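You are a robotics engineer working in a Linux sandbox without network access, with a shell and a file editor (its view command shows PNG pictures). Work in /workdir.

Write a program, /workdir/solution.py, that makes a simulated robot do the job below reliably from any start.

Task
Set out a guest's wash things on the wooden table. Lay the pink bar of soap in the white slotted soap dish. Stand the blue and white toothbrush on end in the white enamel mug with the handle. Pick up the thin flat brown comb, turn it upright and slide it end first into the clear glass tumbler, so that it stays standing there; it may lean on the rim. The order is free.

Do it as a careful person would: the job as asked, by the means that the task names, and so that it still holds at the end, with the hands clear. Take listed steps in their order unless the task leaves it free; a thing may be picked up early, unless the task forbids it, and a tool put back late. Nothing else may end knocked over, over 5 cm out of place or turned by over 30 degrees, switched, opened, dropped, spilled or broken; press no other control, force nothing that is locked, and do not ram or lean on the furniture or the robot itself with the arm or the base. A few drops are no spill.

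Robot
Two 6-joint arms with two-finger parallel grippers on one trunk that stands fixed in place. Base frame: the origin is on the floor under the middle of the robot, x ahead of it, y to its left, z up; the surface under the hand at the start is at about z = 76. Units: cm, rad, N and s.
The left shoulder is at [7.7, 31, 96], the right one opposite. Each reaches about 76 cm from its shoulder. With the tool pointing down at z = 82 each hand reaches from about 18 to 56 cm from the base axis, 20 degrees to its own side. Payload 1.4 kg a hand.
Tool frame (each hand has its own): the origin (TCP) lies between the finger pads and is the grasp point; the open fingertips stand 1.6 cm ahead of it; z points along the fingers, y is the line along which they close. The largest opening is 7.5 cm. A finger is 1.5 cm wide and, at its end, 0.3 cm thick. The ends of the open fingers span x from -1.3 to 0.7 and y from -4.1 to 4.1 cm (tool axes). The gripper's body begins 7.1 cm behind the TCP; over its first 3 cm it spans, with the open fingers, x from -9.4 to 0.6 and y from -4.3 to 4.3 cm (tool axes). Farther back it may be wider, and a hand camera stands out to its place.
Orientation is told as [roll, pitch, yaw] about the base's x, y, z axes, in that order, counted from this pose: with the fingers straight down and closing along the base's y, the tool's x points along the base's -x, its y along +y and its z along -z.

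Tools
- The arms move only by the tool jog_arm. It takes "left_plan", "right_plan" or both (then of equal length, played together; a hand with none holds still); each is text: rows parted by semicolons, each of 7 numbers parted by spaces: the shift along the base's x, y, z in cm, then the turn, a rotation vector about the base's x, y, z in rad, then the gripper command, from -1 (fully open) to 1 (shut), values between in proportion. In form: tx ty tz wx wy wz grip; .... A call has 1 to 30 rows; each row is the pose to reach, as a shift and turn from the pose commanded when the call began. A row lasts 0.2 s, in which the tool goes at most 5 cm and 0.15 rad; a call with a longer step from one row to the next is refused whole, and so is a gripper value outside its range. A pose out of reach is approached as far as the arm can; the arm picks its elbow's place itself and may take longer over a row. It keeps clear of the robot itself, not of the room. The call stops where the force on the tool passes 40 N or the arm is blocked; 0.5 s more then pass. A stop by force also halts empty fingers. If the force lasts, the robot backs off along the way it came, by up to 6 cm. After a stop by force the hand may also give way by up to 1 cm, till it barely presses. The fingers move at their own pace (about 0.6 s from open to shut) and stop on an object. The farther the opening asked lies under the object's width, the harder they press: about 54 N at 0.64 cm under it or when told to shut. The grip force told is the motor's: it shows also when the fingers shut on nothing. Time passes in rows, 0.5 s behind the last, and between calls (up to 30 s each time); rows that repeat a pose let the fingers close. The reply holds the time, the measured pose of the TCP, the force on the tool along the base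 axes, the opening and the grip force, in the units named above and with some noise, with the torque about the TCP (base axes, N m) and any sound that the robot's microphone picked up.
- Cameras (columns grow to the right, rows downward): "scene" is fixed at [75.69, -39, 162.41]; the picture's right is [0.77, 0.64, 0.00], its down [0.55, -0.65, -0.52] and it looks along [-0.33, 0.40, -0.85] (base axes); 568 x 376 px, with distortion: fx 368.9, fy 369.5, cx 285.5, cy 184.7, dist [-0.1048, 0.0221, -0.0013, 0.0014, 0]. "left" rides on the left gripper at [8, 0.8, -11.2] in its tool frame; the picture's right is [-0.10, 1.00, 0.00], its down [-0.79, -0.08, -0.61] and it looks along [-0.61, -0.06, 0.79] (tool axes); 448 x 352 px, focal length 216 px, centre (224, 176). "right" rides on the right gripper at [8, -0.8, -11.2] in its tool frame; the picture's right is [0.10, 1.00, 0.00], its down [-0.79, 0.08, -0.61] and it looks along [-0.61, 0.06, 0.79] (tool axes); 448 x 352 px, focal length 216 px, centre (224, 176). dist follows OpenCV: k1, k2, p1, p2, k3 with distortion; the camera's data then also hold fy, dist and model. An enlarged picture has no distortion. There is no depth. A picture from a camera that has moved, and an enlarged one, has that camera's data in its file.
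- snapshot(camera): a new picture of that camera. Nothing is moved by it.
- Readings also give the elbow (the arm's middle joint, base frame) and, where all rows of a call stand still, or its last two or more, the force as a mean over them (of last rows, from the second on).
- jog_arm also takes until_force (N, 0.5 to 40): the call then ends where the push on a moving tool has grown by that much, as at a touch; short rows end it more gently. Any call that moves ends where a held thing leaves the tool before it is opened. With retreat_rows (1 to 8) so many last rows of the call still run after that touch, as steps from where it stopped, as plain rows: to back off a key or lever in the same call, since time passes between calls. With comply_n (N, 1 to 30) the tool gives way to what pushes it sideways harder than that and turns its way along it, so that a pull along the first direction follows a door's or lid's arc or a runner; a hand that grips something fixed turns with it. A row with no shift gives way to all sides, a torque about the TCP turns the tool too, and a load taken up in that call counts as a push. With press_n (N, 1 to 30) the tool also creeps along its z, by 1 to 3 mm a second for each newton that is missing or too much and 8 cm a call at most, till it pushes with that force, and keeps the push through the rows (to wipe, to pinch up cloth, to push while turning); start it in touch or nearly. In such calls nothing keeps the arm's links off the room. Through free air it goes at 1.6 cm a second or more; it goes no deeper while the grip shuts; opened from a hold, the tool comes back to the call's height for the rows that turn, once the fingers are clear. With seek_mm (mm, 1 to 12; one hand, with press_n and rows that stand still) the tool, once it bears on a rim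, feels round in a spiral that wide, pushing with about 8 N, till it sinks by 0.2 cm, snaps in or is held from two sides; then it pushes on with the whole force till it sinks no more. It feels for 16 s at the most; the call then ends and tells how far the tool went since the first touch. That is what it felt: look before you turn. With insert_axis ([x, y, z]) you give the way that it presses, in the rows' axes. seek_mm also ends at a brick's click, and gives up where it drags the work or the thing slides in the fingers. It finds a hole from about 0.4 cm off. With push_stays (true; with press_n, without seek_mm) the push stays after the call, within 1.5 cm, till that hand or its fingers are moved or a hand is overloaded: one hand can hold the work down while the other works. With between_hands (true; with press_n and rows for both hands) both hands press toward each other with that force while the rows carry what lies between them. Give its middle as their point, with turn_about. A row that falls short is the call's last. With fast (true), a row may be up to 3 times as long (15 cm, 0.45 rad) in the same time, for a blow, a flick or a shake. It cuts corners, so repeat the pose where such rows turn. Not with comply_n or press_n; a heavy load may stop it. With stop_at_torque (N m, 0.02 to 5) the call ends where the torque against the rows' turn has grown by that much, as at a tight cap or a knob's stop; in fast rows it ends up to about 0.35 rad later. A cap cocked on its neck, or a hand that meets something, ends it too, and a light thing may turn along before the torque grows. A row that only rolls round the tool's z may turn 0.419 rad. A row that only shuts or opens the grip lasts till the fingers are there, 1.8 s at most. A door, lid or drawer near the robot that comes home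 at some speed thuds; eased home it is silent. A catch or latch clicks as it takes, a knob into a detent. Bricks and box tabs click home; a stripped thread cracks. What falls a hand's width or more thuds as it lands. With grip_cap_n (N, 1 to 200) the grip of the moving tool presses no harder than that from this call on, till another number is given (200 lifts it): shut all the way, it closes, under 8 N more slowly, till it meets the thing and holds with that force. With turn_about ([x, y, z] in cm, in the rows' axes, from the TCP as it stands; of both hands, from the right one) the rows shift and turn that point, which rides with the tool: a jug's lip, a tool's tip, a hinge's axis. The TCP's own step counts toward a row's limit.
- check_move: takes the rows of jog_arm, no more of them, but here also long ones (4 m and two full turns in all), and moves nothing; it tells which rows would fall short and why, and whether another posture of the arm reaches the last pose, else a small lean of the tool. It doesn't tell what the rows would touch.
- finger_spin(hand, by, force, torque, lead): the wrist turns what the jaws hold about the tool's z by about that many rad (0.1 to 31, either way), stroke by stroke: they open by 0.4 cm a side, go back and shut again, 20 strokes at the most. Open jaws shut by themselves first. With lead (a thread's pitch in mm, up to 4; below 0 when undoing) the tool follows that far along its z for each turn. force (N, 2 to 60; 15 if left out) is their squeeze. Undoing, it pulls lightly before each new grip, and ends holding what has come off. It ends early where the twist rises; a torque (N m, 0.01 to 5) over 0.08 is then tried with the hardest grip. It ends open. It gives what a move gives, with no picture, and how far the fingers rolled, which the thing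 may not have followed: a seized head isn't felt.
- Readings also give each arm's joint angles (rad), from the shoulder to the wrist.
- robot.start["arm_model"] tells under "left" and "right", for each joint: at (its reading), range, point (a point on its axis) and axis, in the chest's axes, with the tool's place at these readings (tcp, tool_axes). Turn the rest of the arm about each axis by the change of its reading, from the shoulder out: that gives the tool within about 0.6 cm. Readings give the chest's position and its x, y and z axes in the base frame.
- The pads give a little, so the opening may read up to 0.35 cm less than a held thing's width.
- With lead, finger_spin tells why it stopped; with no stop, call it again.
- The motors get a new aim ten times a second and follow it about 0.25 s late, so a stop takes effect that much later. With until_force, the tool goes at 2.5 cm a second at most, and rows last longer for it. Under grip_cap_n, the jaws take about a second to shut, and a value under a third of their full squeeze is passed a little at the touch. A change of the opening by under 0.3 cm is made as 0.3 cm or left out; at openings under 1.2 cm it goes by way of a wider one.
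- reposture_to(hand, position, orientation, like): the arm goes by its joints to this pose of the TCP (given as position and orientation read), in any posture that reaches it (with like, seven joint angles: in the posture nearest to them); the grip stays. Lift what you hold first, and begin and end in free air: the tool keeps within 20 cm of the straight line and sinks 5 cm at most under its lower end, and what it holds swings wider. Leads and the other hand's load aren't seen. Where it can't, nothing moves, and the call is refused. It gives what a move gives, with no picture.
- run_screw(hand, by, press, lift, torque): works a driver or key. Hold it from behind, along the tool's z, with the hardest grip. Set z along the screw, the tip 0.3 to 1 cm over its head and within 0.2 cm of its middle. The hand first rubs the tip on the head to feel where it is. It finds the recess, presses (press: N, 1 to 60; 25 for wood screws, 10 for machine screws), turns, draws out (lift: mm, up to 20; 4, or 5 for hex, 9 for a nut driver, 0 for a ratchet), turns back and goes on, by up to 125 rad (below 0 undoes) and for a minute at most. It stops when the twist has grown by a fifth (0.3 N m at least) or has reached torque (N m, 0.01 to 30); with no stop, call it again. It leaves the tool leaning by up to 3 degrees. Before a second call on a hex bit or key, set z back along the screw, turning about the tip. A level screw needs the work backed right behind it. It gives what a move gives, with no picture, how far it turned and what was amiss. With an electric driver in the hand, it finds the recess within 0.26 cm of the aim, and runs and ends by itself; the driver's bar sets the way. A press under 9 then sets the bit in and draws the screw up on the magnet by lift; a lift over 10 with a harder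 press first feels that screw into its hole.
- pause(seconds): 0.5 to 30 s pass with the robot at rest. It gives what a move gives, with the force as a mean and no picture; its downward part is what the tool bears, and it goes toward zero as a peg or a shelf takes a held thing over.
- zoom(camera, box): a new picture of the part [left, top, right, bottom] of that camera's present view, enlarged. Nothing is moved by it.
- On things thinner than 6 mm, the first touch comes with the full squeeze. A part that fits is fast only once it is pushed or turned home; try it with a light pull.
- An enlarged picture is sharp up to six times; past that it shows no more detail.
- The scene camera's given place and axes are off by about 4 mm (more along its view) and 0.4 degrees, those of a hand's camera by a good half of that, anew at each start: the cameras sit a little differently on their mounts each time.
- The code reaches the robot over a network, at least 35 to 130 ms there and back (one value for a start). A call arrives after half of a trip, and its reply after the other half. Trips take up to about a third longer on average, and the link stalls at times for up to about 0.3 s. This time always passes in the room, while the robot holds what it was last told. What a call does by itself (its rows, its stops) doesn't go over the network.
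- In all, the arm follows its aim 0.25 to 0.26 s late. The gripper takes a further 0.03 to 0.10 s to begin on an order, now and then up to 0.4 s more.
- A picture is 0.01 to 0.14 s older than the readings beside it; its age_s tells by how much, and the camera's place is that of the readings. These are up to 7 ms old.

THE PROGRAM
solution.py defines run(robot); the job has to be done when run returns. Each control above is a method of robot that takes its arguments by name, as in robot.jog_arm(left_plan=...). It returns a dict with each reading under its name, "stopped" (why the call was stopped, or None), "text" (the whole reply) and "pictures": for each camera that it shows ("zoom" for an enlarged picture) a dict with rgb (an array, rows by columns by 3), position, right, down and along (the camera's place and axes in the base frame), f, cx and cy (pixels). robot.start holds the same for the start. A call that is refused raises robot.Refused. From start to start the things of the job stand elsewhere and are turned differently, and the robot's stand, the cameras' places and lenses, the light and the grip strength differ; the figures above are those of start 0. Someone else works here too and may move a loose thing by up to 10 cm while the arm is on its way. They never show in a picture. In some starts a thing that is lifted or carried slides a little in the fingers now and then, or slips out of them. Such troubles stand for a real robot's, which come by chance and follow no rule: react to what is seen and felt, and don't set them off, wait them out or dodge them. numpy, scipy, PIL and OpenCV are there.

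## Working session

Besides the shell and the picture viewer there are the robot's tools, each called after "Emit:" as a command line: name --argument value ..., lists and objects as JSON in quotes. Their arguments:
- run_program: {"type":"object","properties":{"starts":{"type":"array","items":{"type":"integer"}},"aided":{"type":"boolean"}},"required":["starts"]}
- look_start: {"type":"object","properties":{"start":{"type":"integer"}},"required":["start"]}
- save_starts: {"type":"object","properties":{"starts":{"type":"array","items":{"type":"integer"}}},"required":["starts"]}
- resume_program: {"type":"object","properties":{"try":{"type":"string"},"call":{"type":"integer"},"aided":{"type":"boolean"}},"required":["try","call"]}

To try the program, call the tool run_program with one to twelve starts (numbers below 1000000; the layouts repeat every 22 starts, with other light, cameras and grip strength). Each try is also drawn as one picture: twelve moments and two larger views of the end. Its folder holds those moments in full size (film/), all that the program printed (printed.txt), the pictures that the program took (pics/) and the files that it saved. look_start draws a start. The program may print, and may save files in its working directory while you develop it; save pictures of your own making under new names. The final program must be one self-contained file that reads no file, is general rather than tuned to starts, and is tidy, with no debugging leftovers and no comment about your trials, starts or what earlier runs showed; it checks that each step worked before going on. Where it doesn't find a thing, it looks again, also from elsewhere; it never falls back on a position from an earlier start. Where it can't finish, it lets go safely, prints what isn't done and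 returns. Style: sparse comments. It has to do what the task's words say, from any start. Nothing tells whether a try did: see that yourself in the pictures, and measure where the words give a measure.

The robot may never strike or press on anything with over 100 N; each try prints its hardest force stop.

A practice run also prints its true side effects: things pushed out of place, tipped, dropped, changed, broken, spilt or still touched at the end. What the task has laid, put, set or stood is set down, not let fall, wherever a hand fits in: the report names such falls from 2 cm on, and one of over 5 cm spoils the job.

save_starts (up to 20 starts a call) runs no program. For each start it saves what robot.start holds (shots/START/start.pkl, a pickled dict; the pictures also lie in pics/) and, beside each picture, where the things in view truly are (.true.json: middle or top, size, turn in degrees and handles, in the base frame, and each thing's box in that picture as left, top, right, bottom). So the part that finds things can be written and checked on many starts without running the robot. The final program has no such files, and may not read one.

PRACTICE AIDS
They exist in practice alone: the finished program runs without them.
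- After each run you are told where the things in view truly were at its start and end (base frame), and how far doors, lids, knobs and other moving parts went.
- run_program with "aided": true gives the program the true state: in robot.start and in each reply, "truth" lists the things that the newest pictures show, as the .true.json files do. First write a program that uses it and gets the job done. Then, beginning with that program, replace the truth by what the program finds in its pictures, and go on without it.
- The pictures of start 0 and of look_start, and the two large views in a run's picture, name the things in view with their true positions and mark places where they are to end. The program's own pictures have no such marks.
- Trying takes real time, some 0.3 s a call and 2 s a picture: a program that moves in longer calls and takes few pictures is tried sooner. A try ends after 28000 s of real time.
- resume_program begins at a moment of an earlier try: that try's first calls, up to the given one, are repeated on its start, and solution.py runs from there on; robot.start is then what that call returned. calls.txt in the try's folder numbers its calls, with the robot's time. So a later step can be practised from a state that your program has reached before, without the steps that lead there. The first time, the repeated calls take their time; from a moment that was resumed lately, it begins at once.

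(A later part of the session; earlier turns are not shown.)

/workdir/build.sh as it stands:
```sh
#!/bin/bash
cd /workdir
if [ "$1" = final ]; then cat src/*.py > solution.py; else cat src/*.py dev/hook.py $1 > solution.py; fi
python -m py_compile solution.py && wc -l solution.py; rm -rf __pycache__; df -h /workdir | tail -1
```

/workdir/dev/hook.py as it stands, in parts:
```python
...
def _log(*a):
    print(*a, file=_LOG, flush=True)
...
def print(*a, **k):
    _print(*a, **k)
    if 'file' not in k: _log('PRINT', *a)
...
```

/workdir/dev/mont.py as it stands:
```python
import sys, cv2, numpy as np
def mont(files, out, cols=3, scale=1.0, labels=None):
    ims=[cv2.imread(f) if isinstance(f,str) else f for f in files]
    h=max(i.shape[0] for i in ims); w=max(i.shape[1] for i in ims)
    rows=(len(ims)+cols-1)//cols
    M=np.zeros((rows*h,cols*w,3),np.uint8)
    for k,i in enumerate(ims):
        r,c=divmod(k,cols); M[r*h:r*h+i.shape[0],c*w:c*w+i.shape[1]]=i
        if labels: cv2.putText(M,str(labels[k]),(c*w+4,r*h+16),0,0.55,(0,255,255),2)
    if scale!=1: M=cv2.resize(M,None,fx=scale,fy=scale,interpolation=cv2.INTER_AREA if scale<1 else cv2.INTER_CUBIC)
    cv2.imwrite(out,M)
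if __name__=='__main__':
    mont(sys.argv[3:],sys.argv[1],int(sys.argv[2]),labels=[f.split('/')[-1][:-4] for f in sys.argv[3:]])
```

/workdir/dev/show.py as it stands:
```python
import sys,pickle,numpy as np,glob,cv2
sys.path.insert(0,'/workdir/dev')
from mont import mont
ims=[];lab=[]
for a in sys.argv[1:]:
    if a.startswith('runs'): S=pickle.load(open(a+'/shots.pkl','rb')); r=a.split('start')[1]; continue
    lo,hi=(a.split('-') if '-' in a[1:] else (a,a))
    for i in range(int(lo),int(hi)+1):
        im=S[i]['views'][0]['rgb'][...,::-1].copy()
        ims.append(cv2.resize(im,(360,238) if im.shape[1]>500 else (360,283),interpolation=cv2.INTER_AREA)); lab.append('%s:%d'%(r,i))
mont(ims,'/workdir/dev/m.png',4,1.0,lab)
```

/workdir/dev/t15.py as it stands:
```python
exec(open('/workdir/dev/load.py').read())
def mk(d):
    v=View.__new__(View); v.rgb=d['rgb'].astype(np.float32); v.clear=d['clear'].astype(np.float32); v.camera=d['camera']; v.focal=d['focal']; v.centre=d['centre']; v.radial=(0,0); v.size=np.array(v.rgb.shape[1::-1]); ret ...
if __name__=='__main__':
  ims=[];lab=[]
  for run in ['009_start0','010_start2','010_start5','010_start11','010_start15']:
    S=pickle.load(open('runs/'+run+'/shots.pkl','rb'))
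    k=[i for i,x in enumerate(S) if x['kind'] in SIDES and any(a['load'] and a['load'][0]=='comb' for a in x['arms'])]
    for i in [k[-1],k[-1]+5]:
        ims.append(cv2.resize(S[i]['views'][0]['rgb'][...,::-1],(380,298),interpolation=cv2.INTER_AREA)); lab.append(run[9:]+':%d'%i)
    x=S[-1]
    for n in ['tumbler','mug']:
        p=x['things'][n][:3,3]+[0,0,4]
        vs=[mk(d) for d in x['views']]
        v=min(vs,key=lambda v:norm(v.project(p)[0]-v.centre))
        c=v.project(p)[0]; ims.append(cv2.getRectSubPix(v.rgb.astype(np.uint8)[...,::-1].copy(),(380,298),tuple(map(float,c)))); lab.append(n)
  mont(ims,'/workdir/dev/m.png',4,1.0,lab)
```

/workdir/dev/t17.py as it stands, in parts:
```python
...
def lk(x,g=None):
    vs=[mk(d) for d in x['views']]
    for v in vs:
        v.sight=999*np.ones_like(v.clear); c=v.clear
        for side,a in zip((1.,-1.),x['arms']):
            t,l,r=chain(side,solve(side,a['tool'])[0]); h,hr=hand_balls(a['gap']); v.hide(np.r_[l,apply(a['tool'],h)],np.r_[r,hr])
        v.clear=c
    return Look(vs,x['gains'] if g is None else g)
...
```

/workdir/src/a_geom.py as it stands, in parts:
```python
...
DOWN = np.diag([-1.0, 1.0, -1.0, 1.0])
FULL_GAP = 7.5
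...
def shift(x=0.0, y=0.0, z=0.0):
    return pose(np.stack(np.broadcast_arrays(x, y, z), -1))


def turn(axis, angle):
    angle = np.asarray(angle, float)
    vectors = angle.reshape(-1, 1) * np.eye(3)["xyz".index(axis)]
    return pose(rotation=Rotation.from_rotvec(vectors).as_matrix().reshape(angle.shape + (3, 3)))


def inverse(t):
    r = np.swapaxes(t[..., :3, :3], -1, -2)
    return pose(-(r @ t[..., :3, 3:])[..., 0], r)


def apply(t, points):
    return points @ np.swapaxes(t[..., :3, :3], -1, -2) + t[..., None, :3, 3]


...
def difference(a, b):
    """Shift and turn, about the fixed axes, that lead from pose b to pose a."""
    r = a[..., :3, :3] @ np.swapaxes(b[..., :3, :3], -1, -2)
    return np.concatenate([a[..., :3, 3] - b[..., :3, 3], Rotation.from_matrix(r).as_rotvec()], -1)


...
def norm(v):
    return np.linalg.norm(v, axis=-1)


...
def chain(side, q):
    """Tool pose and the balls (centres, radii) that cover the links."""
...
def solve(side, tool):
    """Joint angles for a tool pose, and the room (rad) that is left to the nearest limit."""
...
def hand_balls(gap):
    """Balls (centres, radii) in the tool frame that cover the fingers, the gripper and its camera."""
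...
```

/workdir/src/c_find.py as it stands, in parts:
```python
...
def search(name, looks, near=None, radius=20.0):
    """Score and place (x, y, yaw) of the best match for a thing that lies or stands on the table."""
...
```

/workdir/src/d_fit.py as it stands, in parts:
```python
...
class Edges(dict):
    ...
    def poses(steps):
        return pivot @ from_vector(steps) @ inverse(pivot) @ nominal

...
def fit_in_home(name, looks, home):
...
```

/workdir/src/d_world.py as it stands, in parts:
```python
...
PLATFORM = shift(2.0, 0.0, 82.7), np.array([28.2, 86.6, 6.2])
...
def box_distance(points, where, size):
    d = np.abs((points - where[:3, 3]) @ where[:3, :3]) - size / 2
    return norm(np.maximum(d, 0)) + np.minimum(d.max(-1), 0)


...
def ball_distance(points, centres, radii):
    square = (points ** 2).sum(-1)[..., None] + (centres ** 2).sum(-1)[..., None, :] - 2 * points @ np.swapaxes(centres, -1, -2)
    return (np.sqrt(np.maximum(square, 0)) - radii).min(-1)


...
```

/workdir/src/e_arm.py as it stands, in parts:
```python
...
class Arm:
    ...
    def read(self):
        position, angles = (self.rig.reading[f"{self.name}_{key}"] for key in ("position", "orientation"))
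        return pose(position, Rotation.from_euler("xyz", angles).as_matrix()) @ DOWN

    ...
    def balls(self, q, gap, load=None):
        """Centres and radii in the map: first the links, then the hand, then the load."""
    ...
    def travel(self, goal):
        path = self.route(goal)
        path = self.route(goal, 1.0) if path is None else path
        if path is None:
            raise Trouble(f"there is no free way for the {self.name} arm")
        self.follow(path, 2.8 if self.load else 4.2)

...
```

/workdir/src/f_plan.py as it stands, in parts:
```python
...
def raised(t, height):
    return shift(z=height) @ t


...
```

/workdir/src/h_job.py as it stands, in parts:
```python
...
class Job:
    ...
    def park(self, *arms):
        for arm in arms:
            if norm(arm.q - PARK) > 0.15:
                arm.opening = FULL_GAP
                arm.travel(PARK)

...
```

```bash
cd /workdir && grep -B3 -A3 '!!' runs/016_start8/log.txt | sed -E 's/ +/ /g' | cut -c1-330 | head -40
```

```text
search toothbrush 1.00 [ 20.9 -27.35 269.92] (0.3s)
plan ==== toothbrush 2.0 right flip0 lean -32 along 3.0 -> mug [54.24 0.16 86.01] dn 53 (0.1s)
 #62 t102.3 r n11 d=[ 13.69 23.33 -15.49] tool=[ 21.12 -31.51 85.1 ] F=[-0. -2. 1.] gap 4.00 gf 0 
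 !! ['left_joint angles: [-1.44, -0.134, 0.0, 1.84, 1.192, 1.578, 0.014]', 'right_joint angles: [-0.716, 0.155, 0.0, 2.419, 0.908, 1.169, 0.789]', "right hand out of reach, approached as far as the arm can: row 11 (row 11: the arm would meet the robot's body; short by 1.0 cm and 0.035 rad)"]
PRINT Trouble: the right arm was stopped: out of reach.
 #63 t103.1 l n1 d=[0. 0. 0.] tool=[ 7.68 54.92 100.29] F=[1. 3. 1.] gap 7.51 gf 0 
 #64 t103.9 r n1 d=[0. 0. 0.] tool=[ 21.11 -31.5 85.09] F=[-1. -1. 0.] gap 4.00 gf 0 
--
search toothbrush 1.00 [ 20.9 -27.35 269.92] (0.3s)
plan ==== toothbrush 2.0 right flip0 lean -32 along 3.0 -> mug [54.25 0.15 86.01] dn 53 (0.1s)
 #69 t111.5 r n11 d=[ 13.69 23.33 -15.49] tool=[ 21.09 -31.5 84.92] F=[ 1. -1. 1.] gap 4.00 gf 0 
 !! ['left_joint angles: [-1.44, -0.136, 0.0, 1.841, 1.194, 1.578, 0.012]', 'right_joint angles: [-0.717, 0.166, 0.0, 2.419, 0.904, 1.169, 0.791]', "right hand out of reach, approached as far as the arm can: row 11 (row 11: the arm would meet the robot's body; short by 1.1 cm and 0.035 rad)"]
PRINT Trouble: the right arm was stopped: out of reach.
 #70 t112.2 l n1 d=[0. 0. 0.] tool=[ 7.67 54.88 100.3 ] F=[1. 2. 1.] gap 7.51 gf 0 
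 #71 t113.0 r n1 d=[0. 0. 0.] tool=[ 21.09 -31.5 84.91] F=[-0. -1. 1.] gap 4.00 gf 0 
--
search toothbrush 1.00 [ 20.9 -27.35 269.92] (0.3s)
plan ==== toothbrush 2.0 right flip0 lean -32 along 3.0 -> mug [54.24 0.16 86.01] dn 53 (0.1s)
 #76 t120.6 r n11 d=[ 13.69 23.33 -15.49] tool=[ 21.01 -31.99 85.14] F=[-5. 2. 1.] gap 4.00 gf 0 
 !! ['left_joint angles: [-1.44, -0.136, 0.0, 1.841, 1.194, 1.578, 0.012]', 'right_joint angles: [-0.737, 0.147, 0.0, 2.416, 0.911, 1.176, 0.766]', "right hand out of reach, approached as far as the arm can: row 11 (row 11: the arm would meet the robot's body; short by 1.8 cm and 0.052 rad)"]
PRINT Trouble: the right arm was stopped: out of reach.
 #77 t121.4 l n1 d=[0. 0. 0.] tool=[ 7.66 54.86 100.29] F=[1. 2. 0.] gap 7.51 gf 0 
 #78 t122.1 r n1 d=[0. 0. 0.] tool=[ 20.96 -31.91 85.11] F=[-2. -1. 1.] gap 4.00 gf 0 
--
search toothbrush 1.00 [ 20.9 -27.35 269.92] (0.3s)
plan ==== toothbrush 2.0 right flip0 lean -32 along 3.0 -> mug [54.25 0.15 86.01] dn 53 (0.1s)
 #83 t129.9 r n11 d=[ 13.69 23.33 -15.49] tool=[ 21.11 -31.47 84.94] F=[ 0. -1. 2.] gap 4.00 gf 0 
 !! ['left_joint angles: [-1.44, -0.136, 0.0, 1.841, 1.194, 1.576, 0.012]', 'right_joint angles: [-0.714, 0.157, 0.0, 2.423, 0.901, 1.169, 0.789]', "right hand out of reach, approached as far as the arm can: row 11 (row 11: the arm would meet the robot's body; short by 1.4 cm and 0.035 rad)"]
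PRINT Trouble: the right arm was stopped: out of reach.
 #84 t130.7 l n1 d=[0. 0. 0.] tool=[ 7.65 54.84 100.28] F=[1. 2. 1.] gap 7.51 gf 0 
 #85 t131.4 r n1 d=[0. 0. 0.] tool=[ 21.1 -31.46 84.94] F=[-0. -0. 2.] gap 4.00 gf 0 
--
search toothbrush 1.00 [ 20.9 -27.35 269.92] (0.3s)
plan ==== toothbrush 2.0 right flip0 lean -32 along 3.0 -> mug [54.24 0.16 86.01] dn 53 (0.1s)
 #90 t138.9 r n11 d=[ 13.69 23.33 -15.49] tool=[ 21.01 -32.55 85.36] F=[-1. -2. 2.] gap 4.00 gf 0 
 !! ['left_joint angles: [-1.44, -0.136, 0.0, 1.843, 1.194, 1.576, 0.012]', 'right_joint angles: [-0.756, 0.14, 0.0, 2.405, 0.922, 1.185, 0.752]', "right hand out of reach, approached as far as the arm can: row 10 (row 10: the arm would meet the robot's body; short by 0.6 cm and 0.017 rad)"]
 #91 t139.8 r n2 d=[-0.11 1.5 -0.69] tool=[ 20.89 -31.03 84.57] F=[-0. -1. 2.] gap 4.00 gf 0 
settle [-0.01 -0.7 -0.12 -0.01 0.04 -0.03] (0.0s)
register [-0.16 0.29 0.11 -0.41 -0.22 -0.23] (0.5s)
```

```bash
cd /workdir && awk '/plan ==== toothbrush 2.3/,/plan ==== comb/' runs/016_start8/log.txt | sed -E 's/ +/ /g; s/ \([0-9.]+s\)$//' | cut -c1-190 | tail -36
```

```text
 #132 t196.0 r n3 d=[ 0. 0. -0.5] tool=[ 28.03 -34.13 77.23] F=[-3. 0. 10.] gap 3.94 gf 0 
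 #133 t198.2 r n3 {'grip_cap_n': 45} d=[0. 0. 0.] tool=[ 28.07 -34.12 77.23] F=[-2. -0. 9.] gap 0.88 gf 43 
 #134 t200.3 r n8 d=[ 0.24 -0.13 8.35] tool=[ 27.67 -33.99 84.17] F=[-1. 0. -2.] gap 0.88 gf 42 
 #135 t205.8 r n24 d=[23.23 32.44 13.99] tool=[51.61 -2.35 98.46] F=[-7. -3. 1.] gap 0.88 gf 43 
 #136 t206.8 r n2 d=[ 0.06 0.38 -0.12] tool=[51.65 -1.95 98.27] F=[-5. -1. 0.] gap 0.88 gf 42 
settle [-0.02 0.02 -0.07 0.13 0.34 0.09]
register FAIL
hand [38] #137 right
scene [39] #138 scene
search mug 1.11 [51.64 -2.02 0. ]
fit_in_hand toothbrush 0.68 n2 d=[-0.2 -0. 0.4 1. 0.6 -0.4] at [52. -0.9 96.2] tilt 84 | true ([53.7, -1.8, 96.1], 87)
 #139 t209.5 r n4 d=[-0.18 -0.73 -1.35] tool=[51.59 -2.18 97.44] F=[1. 1. 3.] gap 0.88 gf 42 
 #140 t210.5 r n2 d=[-0.04 -0.13 -0.56] tool=[51.43 -2.29 96.84] F=[-1. 1. 0.] gap 0.88 gf 43 
settle [-0.12 0.02 -0.04 -0.09 0.2 0.07]
scene [40] #141 scene
search mug 1.08 [51.65 -2.03 0. ]
 #142 t214.9 r n12 {'until_force': 18} d=[ 0.91 2.61 -8.28] tool=[52.3 -0.15 88.14] F=[-4. -2. 2.] gap 0.88 gf 43 
 #143 t215.9 r n2 d=[ 0.12 0.25 -0.05] tool=[52.45 0.13 88.1 ] F=[-4. -3. 3.] gap 0.88 gf 43 
settle [ 0.03 0.03 0.01 0.27 0.05 -0.11]
register FAIL
hand [41] #144 right
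scene [42] #145 scene
fit_in_hand toothbrush 0.27 n2 d=[ 0.3 -0. -0.1 -0.4 1.7 -0.8] at [52.8 1. 85.7] tilt 84 | true ([54.5, 0.3, 86.0], 88)
 #146 t219.5 r n3 d=[0. 0. 0.] tool=[52.5 0.03 88.09] F=[0. 0. 0.] gap 3.98 gf 0 
 #147 t221.5 r n7 d=[-2.01 -5.95 1.47] tool=[50.53 -5.42 88.75] F=[ 4. 1. -2.] gap 3.98 gf 0 
register FAIL
hand [43] #148 right
scene [44] #149 scene
search mug 1.03 [51.64 -1.89 0. ]
fit_in_home toothbrush 0.42 n2 seated True at [52.3 -3.9 85.6] tilt 83 | true ([54.1, -4.6, 85.5], 105)
 #150 t229.8 r n29 d=[-43.17 -48.56 10.56] tool=[ 7.54 -53.7 100.4 ] F=[1. 1. 1.] gap 7.49 gf 0 {'heard': 'thud'}
scene [45] #151 scene
search tumbler 0.79 [24.85 2.82 0. ]
scene [46] #152 scene
search comb 1.01 [24.24 17.95 3.64]
plan ==== comb 1.3 left flip0 lean -16 along 5.6 -> tumbler [23.86 0.09 86.03] dn 67
```

```bash
cd /workdir && python dev/show.py runs/016_start8 38 39 41 42 43 44 runs/016_start20 26-27
```

```text
(no output)
```

View /workdir/dev/m.png

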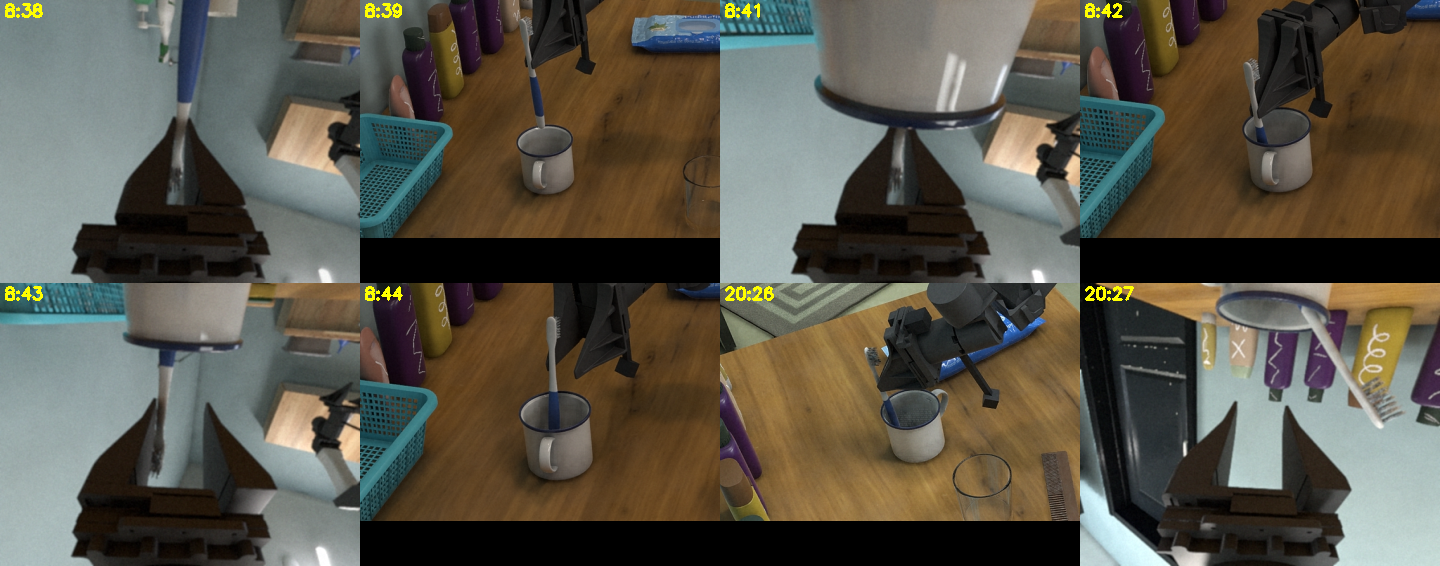

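```bash
cd /workdir && cat > dev/t26.py <<'EOF'
exec(open('/workdir/dev/load.py').read())
for q in ([-0.716,0.155,2.419,0.908,1.169,0.789],[-0.756,0.14,2.405,0.922,1.185,0.752]):
    q=np.array(q); t,l,r=chain(-1.,q); h,hr=hand_balls(4.0); c=np.r_[l,apply(t,h)]; rad=np.r_[r,hr]
    print(t[:3,3],t[:3,2],t[:3,0])
    d=box_distance(c,*PLATFORM)-rad; k=np.argsort(d[2:])[:3]+2; print('platform',k,d[k],c[k])
    D=norm(c[13:,None]-c[:11])-rad[13:,None]-rad[:11]
    for i in np.argsort(D.ravel())[:9]:
        a,b=np.unravel_index(i,D.shape); print('self',a+13,b,D[a,b].round(1),c[a+13],end=';')
    print()
EOF
python dev/t26.py; awk '/plan ==== soap 3.9/,/plan ==== soap 2.5/' runs/016_start6/log.txt | grep -E "^(search|fit|hand|scene|plan)" | sed -E 's/ +/ /g; s/ \([0-9.]+s\)$//' | cut -c1-130; grep -E "^(hand|scene|fit_in_home comb)" runs/016_start14/log.txt | grep -B2 fit_in_home | head -9 | cut -c1-120
```

```text
[ 22.88 -32.25  85.43] [ 0.02  0.5  -0.87] [-0.    0.87  0.5 ]
platform [49 47 51] [2.11 2.41 2.5 ] [[ 19.57 -42.67  87.1 ]
 [ 19.58 -40.06  87.79]
 [ 19.39 -43.41  88.4 ]]
self 14 10 6.2 [ 22.47 -44.33  97.68];self 63 1 7.3 [ 19.37 -36.81  92.17];self 67 2 7.7 [ 22.55 -30.71 100.25];self 43 1 7.7 [ 19.56 -35.65  90.54];self 13 10 8.2 [ 25.67 -47.12  96.17];self 67 3 8.4 [ 22.55 -30.71 100.25];self 43 0 8.7 [ 19.56 -35.65  90.54];self 59 1 8.7 [ 19.38 -38.98  90.93];self 68 2 8.8 [ 22.56 -33.68  98.79];
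[ 22.71 -33.33  85.73] [ 0.04  0.48 -0.88] [-0.01  0.88  0.48]
platform [49 47 51] [2.12 2.44 2.77] [[ 19.34 -43.69  87.57]
 [ 19.35 -41.07  88.2 ]
 [ 19.14 -44.4   88.88]]
self 14 10 6.2 [ 22.04 -45.12  98.23];self 67 2 7.3 [ 22.11 -31.45 100.51];self 63 1 7.4 [ 19.07 -37.72  92.51];self 43 1 7.7 [ 19.29 -36.6   90.85];self 67 3 8.1 [ 22.11 -31.45 100.51];self 13 10 8.2 [ 25.14 -48.05  96.79];self 68 2 8.5 [ 22.13 -34.45  99.11];self 67 1 8.5 [ 22.11 -31.45 100.51];self 43 0 8.9 [ 19.29 -36.6   90.85];
plan ==== soap 3.9 left flip1 lean 32 along 0.5 -> dish [64.65 8.95 79. ] dn 39
hand [11] #39 left
fit_on_table soap 0.04 d=[ 0.8 -0.2 -1.1] at [57.4 32.3 77.5] tilt 0 | true ([52.2, 30.4, 77.5], 0)
scene [12] #40 scene
fit_on_table soap -0.00 d=[ 0.5 -0. -0.3] at [57.5 32. 77.5] tilt 0 | true ([52.2, 30.4, 77.5], 0)
scene [13] #42 scene
search soap 0.90 [ 51.91 31.79 127.57]
plan ==== soap 2.4 left flip1 lean 45 along 0.6 -> dish [64.65 8.95 78.5 ] dn 45
hand [14] #44 left
fit_on_table soap 0.31 d=[-0.3 -0.2 5.2] at [52.2 31.7 77.5] tilt 0 | true ([52.2, 30.4, 77.5], 0)
scene [15] #45 scene
fit_on_table soap 0.29 d=[-0.3 -0. 4.4] at [52.1 31.6 77.5] tilt 0 | true ([52.2, 30.4, 77.5], 0)
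scene [16] #47 scene
search soap 0.90 [ 51.96 31.79 127.57]
plan ==== soap 2.4 left flip1 lean 45 along 0.6 -> dish [64.65 8.95 78.5 ] dn 45
hand [17] #50 left
fit_on_table soap 0.32 d=[-0.3 0. 5.3] at [52.1 31.5 77.5] tilt 0 | true ([52.2, 30.4, 77.5], 0)
scene [18] #51 scene
fit_on_table soap 0.30 d=[-0.2 0.1 4.4] at [52.1 31.6 77.5] tilt 0 | true ([52.2, 30.4, 77.5], 0)
scene [19] #53 scene
search soap 0.90 [ 52.26 32.05 141.49]
plan ==== soap 2.5 left flip1 lean 45 along 0.6 -> dish [64.65 8.95 78.5 ] dn 45
hand [45] #140 left (0.0s)
scene [46] #141 scene (0.1s)
fit_in_home comb 0.29 n2 seated True at [ 25.1 -12.   84.8] tilt 64 | true ([25.3, -11.6, 84.6], 56) (1.1s)
hand [47] #145 left (0.5s)
fit_in_home comb 0.23 n3 seated True at [ 25.1 -12.   84.8] tilt 64 | true ([25.3, -11.6, 84.6], 56) (2.2s)
hand [48] #149 right (0.8s)
fit_in_home comb 0.19 n4 seated True at [ 25.2 -11.9  84.8] tilt 63 | true ([25.3, -11.6, 84.6], 56) (3.0s)
--
scene [55] #169 scene (0.1s)
```

```bash
cd /workdir && python dev/show.py runs/016_start14 45-48 && cat > dev/x3.py <<'EOF'


def run(robot):
    job = Job(robot); job.park(*job.arms); rng = np.random.default_rng(3); out = []
    for arm in job.arms:
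      for gap in (4.0, 6.8):
        arm.opening = gap
        arm.travel(solve(arm.side, shift(36, 22 * arm.side, 96) @ DOWN)[0]); n = 0
        while n < 60:
            y, z, yaw, lean = rng.uniform(-5, 40) * arm.side, rng.choice([77.4, 79, 82, 85, 88]), rng.uniform(-150, 150), rng.choice([-32, -16, 0, 16, 32, 45, 75])
            base = shift(0, y, z) @ turn("z", np.radians(yaw)) @ turn("y", -np.radians(lean)) @ DOWN
            xs = np.arange(40, 11, -0.5); poses = shift(xs) @ base
            q, room = solve(arm.side, poses); c, rad = arm.balls(q, 7.5)
            free = np.minimum((box_distance(c, *PLATFORM) - rad)[:, 2:].min(1), ball_distance(c[:, 13:], c[:, :4], rad[:4]).min(1) - 2)
            if free.min() > -1 or free[0] < 7: continue
            k = np.argmax(free < -1); lo = max(k - 24, 0)
            if room[lo:k + 1].min() < 0.05 or c[0, 17:, 2].min() < 76: continue
            rowp = np.concatenate([[raised(poses[0], 96 - z), poses[0]], poses[lo:k + 3]])
            rows = np.c_[difference(rowp, arm.aim), np.full(len(rowp), 1 - 2 * gap / FULL_GAP)]
            try: r = robot.check_move(**{arm.name + "_plan": ";".join(" ".join(f"{v:.3f}" for v in row) for row in rows)})
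            except robot.Refused as e: _log(e); continue
            n += 1; out.append((arm.side, gap, rowp, r['text'], (y, z, yaw, lean)))
      job.park(arm)
    _pk.dump(out, open('guard.pkl', 'wb'))
EOF
./build.sh dev/x3.py
```

```text
1758 solution.py
/dev/vda        252G  4.0G   78G   5% /
```

View /workdir/dev/m.png

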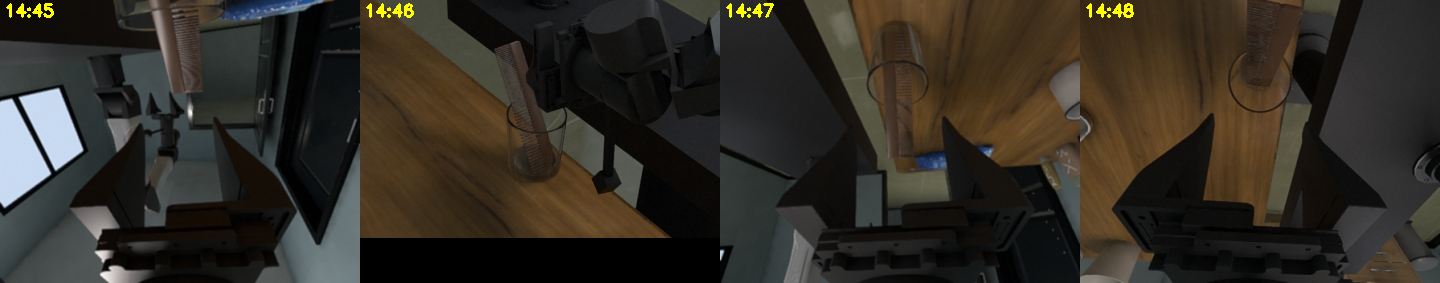

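Emit:
run_program --starts '[7]' --aided true

```text
start 7: the program ran to its end; ended at 37 s after 248 calls; force stops 0; side effects: none; picture: runs/017_start7/film.png
truly, at the start (base frame, cm): bar of soap middle [41.6, 27.0, 77.5], turned -90.0 degrees; soap dish top [56.8, 9.1, 77.0], turned -4.0 degrees; toothbrush middle [42.9, -20.2, 76.8], turned 6.0 degrees; mug top [60.2, -13.8, 76.4], turned 77.0 degrees; comb middle [32.0, 14.6, 76.2], turned 92.0 degrees; tumbler middle [37.6, 0.3, 80.6], turned -92.0 degrees; soap dish middle [56.8, 9.1, 77.2], turned -4.0 degrees; enamel mug middle [60.5, -12.3, 80.0], turned 77.0 degrees
truly, at the end (base frame, cm): bar of soap middle [41.6, 27.0, 77.5], turned -90.0 degrees; soap dish top [56.8, 9.1, 77.0], turned -4.0 degrees; toothbrush middle [42.9, -20.2, 76.8], turned 6.0 degrees; mug top [60.2, -13.8, 76.4], turned 77.0 degrees; comb middle [32.0, 14.6, 76.2], turned 92.0 degrees
truly, parts that move: wipes pack flap turns from 0 (shut) to 176 (open) degrees: -0 at the start, -0 to -0 on the way, -0 at the end
```

```bash
cd /workdir && cat > dev/t27.py <<'EOF'
exec(open('/workdir/dev/load.py').read())
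import re
D=pickle.load(open('runs/017_start7/guard.pkl','rb')); rows=[]; why={}
for side,gap,P,text,par in D:
    m=re.search(r'\(row (\d+): ([^;]*); short by ([\d.]+) cm and ([\d.]+)',text)
    if not m: why['none']=why.get('none',0)+1; k=len(P)-1; rows.append((side,gap,P[k],par,0)); continue
    why[m[2]]=why.get(m[2],0)+1; k=int(m[1])-1
    if 'body' in m[2] and k>2: rows.append((side,gap,shift(0.25)@P[k],par,1))
    elif 'body' in m[2]: print('early',k,np.round(par))
print(why)
def free(side,T,gap):
    q=solve(side,T)[0]; t,l,r=chain(side,q); h,hr=hand_balls(gap); c=np.r_[l,apply(t,h)]; rad=np.r_[r,hr]
    d=box_distance(c,*PLATFORM)-rad; d[:2]=99; s=ball_distance(c,c[:4],rad[:4])-rad; s[:13]=99
    return d.min(),d.argmin(),s.min(),s.argmin()
if __name__=='__main__':
  for g in (4.0,6.8):
    F=np.array([free(s,T,6.8)+par for s,gap,T,par,hit in rows if gap==g and hit]); print(g,len(F),np.percentile(F[:,0],[0,10,50,75,90,100]))
    for f in F[np.argsort(-F[:,0])[:9]]: print('   ',f.round(1))
EOF
python dev/t27.py; cat > dev/t28.py <<'EOF'
import sys; ARGV=sys.argv; sys.argv=['x']; exec(open('/workdir/dev/t17.py').read())
S=pickle.load(open('runs/016_start14/shots.pkl','rb')); home=S[48]['things']['tumbler']
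for c in ([46],[45,46],[46,47],[46,48],[46,47,48],[47],[48]):
    s,P=fit_in_home('comb',[lk(S[i]) for i in c],home); print(c,'%.2f'%s,P[:3,3],np.degrees(np.arccos(abs(P[2,2]))).round(),np.degrees(np.arcsin(P[2,0])).round())
EOF
python dev/t28.py
```

```text
{"the arm would meet the robot's body": 172, 'joint 4 at its end (1 is at the shoulder)': 61, 'none': 6, 'joint 6 at its end (1 is at the shoulder)': 1}
4.0 86 [-1.75 -1.44 -0.96 -0.47  0.68  5.65]
    [ 5.7 67.   0.5 67.  25.1 88.   6.9 32. ]
    [ 5.7 67.  -0.9 67.  34.4 88.  14.2 32. ]
    [  4.6  43.   -0.6  67.  -33.2  82.   -9.9   0. ]
    [  2.7  67.   -0.9  67.  -36.5  85.  -18.5  32. ]
    [ 2.6 25.  -1.7 67.  33.2 85.  -6.1  0. ]
    [  2.6  32.   -1.3  67.  -25.6  85.   30.8  32. ]
    [ 2.4 31.   0.8 67.  35.1 85.  -8.6 32. ]
    [  0.8  17.   -2.1  67.   13.7  88.  -79.   45. ]
    [  0.7  17.   -0.5  67.   16.7  88.  -71.5   0. ]
6.8 86 [-1.47 -0.65  0.03  0.31  0.65  5.21]
    [ 5.2 43.  -0.9 67.  30.2 82.  -2.2  0. ]
    [ 4.5 18.  -0.1 67.  26.6 88.   1.9  0. ]
    [  3.5  21.   -1.   67.   17.2  88.  -46.   32. ]
    [  0.8  18.   -0.6  66.  -22.1  88.   93.9  45. ]
    [  0.7  17.   -1.5  67.  -19.3  88.   81.4   0. ]
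    [  0.7  17.    0.1  43.  -22.1  88.  -25.9   0. ]
    [  0.7  20.    0.1  44.  -29.2  88.   86.9 -32. ]
    [  0.7  18.    0.3  44.   38.8  88.  106.   16. ]
    [  0.7  18.    0.1  44.  -26.6  88.   85.6  16. ]
[46] 0.35 [ 24.27 -12.39  84.38] 55.0 55.0
[45, 46] 0.31 [ 25.1  -11.94  84.85] 62.0 59.0
[46, 47] 0.21 [ 24.64 -12.03  84.73] 59.0 59.0
[46, 48] 0.32 [ 24.54 -12.2   84.69] 58.0 58.0
[46, 47, 48] 0.24 [ 24.59 -12.31  84.58] 60.0 59.0
[47] 0.21 [ 25.99 -12.11  84.64] 59.0 59.0
[48] 0.31 [ 24.44 -12.39  84.78] 60.0 60.0
```

```bash
cd /workdir && cat > dev/t29.py <<'EOF'
__name__='x'; exec(open('/workdir/dev/t27.py').read())
for g in (4.0,6.8):
    R=[r for r in rows if r[1]==g and r[4]]
    F=np.array([free(s,T,g)+par for s,gap,T,par,hit in R]); ok=F[:,2]>1.0
    print(g,ok.sum(),np.percentile(F[ok,0],[0,10,50,75,90,100]))
    for i in np.argsort(-F[:,0]*ok)[:7]:
        T=R[i][2]; edge=np.c_[np.full(200,16.1),np.linspace(-43,43,200),np.full(200,85.8)]; e=apply(inverse(T),edge); h,hr=hand_balls(g)
        print('   ',F[i].round(1),e[np.argmin(ball_distance(e,h,hr))].round(1))
q=np.array([-0.716,0.155,2.419,0.908,1.169,0.789]); T=chain(-1.,q)[0]; e=apply(inverse(T),edge); print(e[0],e[5],e[10],e[15],e[20])
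EOF
python dev/t29.py | tail -17
```

```text
4.0 69 [-1.44 -1.19 -0.14  0.04  0.23  0.52]
    [  0.5  48.   17.6  14.   -1.7  77.4 121.9  45. ] [-6.5  5.  -5.4]
    [  0.5  38.    1.8  67.  -27.   82.   46.   16. ] [ 0.8  3.9 -4.2]
    [   0.5   47.    12.1   14.    12.5   79.  -123.6   32. ] [-5.6 -4.6 -4.5]
    [ 0.3 26.   3.1 62.  24.3 85.  59.2 32. ] [ 0.6  3.  -1.3]
    [   0.3   49.     7.2   14.   -31.8   79.  -119.4    0. ] [-9.1 -4.8 -6.8]
    [ 0.3 38.   6.1 66.  20.7 82.  35.6  0. ] [ 0.8  3.5 -3.8]
    [  0.2  26.    3.   67.  -14.   85.   51.7   0. ] [ 0.6  2.9 -0.8]
6.8 72 [-1.47 -0.66 -0.09  0.21  0.32  0.48]
    [  0.5  42.   11.1  46.  -16.8  82.  133.3   0. ] [-5.4  5.4 -3.8]
    [  0.5  50.    9.   50.   38.5  79.  128.6  16. ] [-8.2  5.2 -4.7]
    [  0.5  42.   11.5  46.  -15.9  82.  135.4   0. ] [-5.5  5.3 -3.8]
    [   0.5   41.    15.9   67.     8.3   82.  -113.     0. ] [-5.  -5.6 -3.8]
    [  0.4  48.   19.5  14.   -2.8  79.  115.3  16. ] [-6.1  6.4 -5.3]
    [  0.4  38.    3.7  67.  -15.4  82.   54.1   0. ] [ 0.6  5.3 -3.8]
    [  0.4  44.   16.8  14.    1.7  79.   64.2 -16. ] [ 0.8  6.3 -6.8]
[-9.13 -6.66 -5.82] [-7.25 -6.68 -4.75] [-5.38 -6.7  -3.68] [-3.5  -6.72 -2.6 ] [-1.63 -6.74 -1.53]
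```

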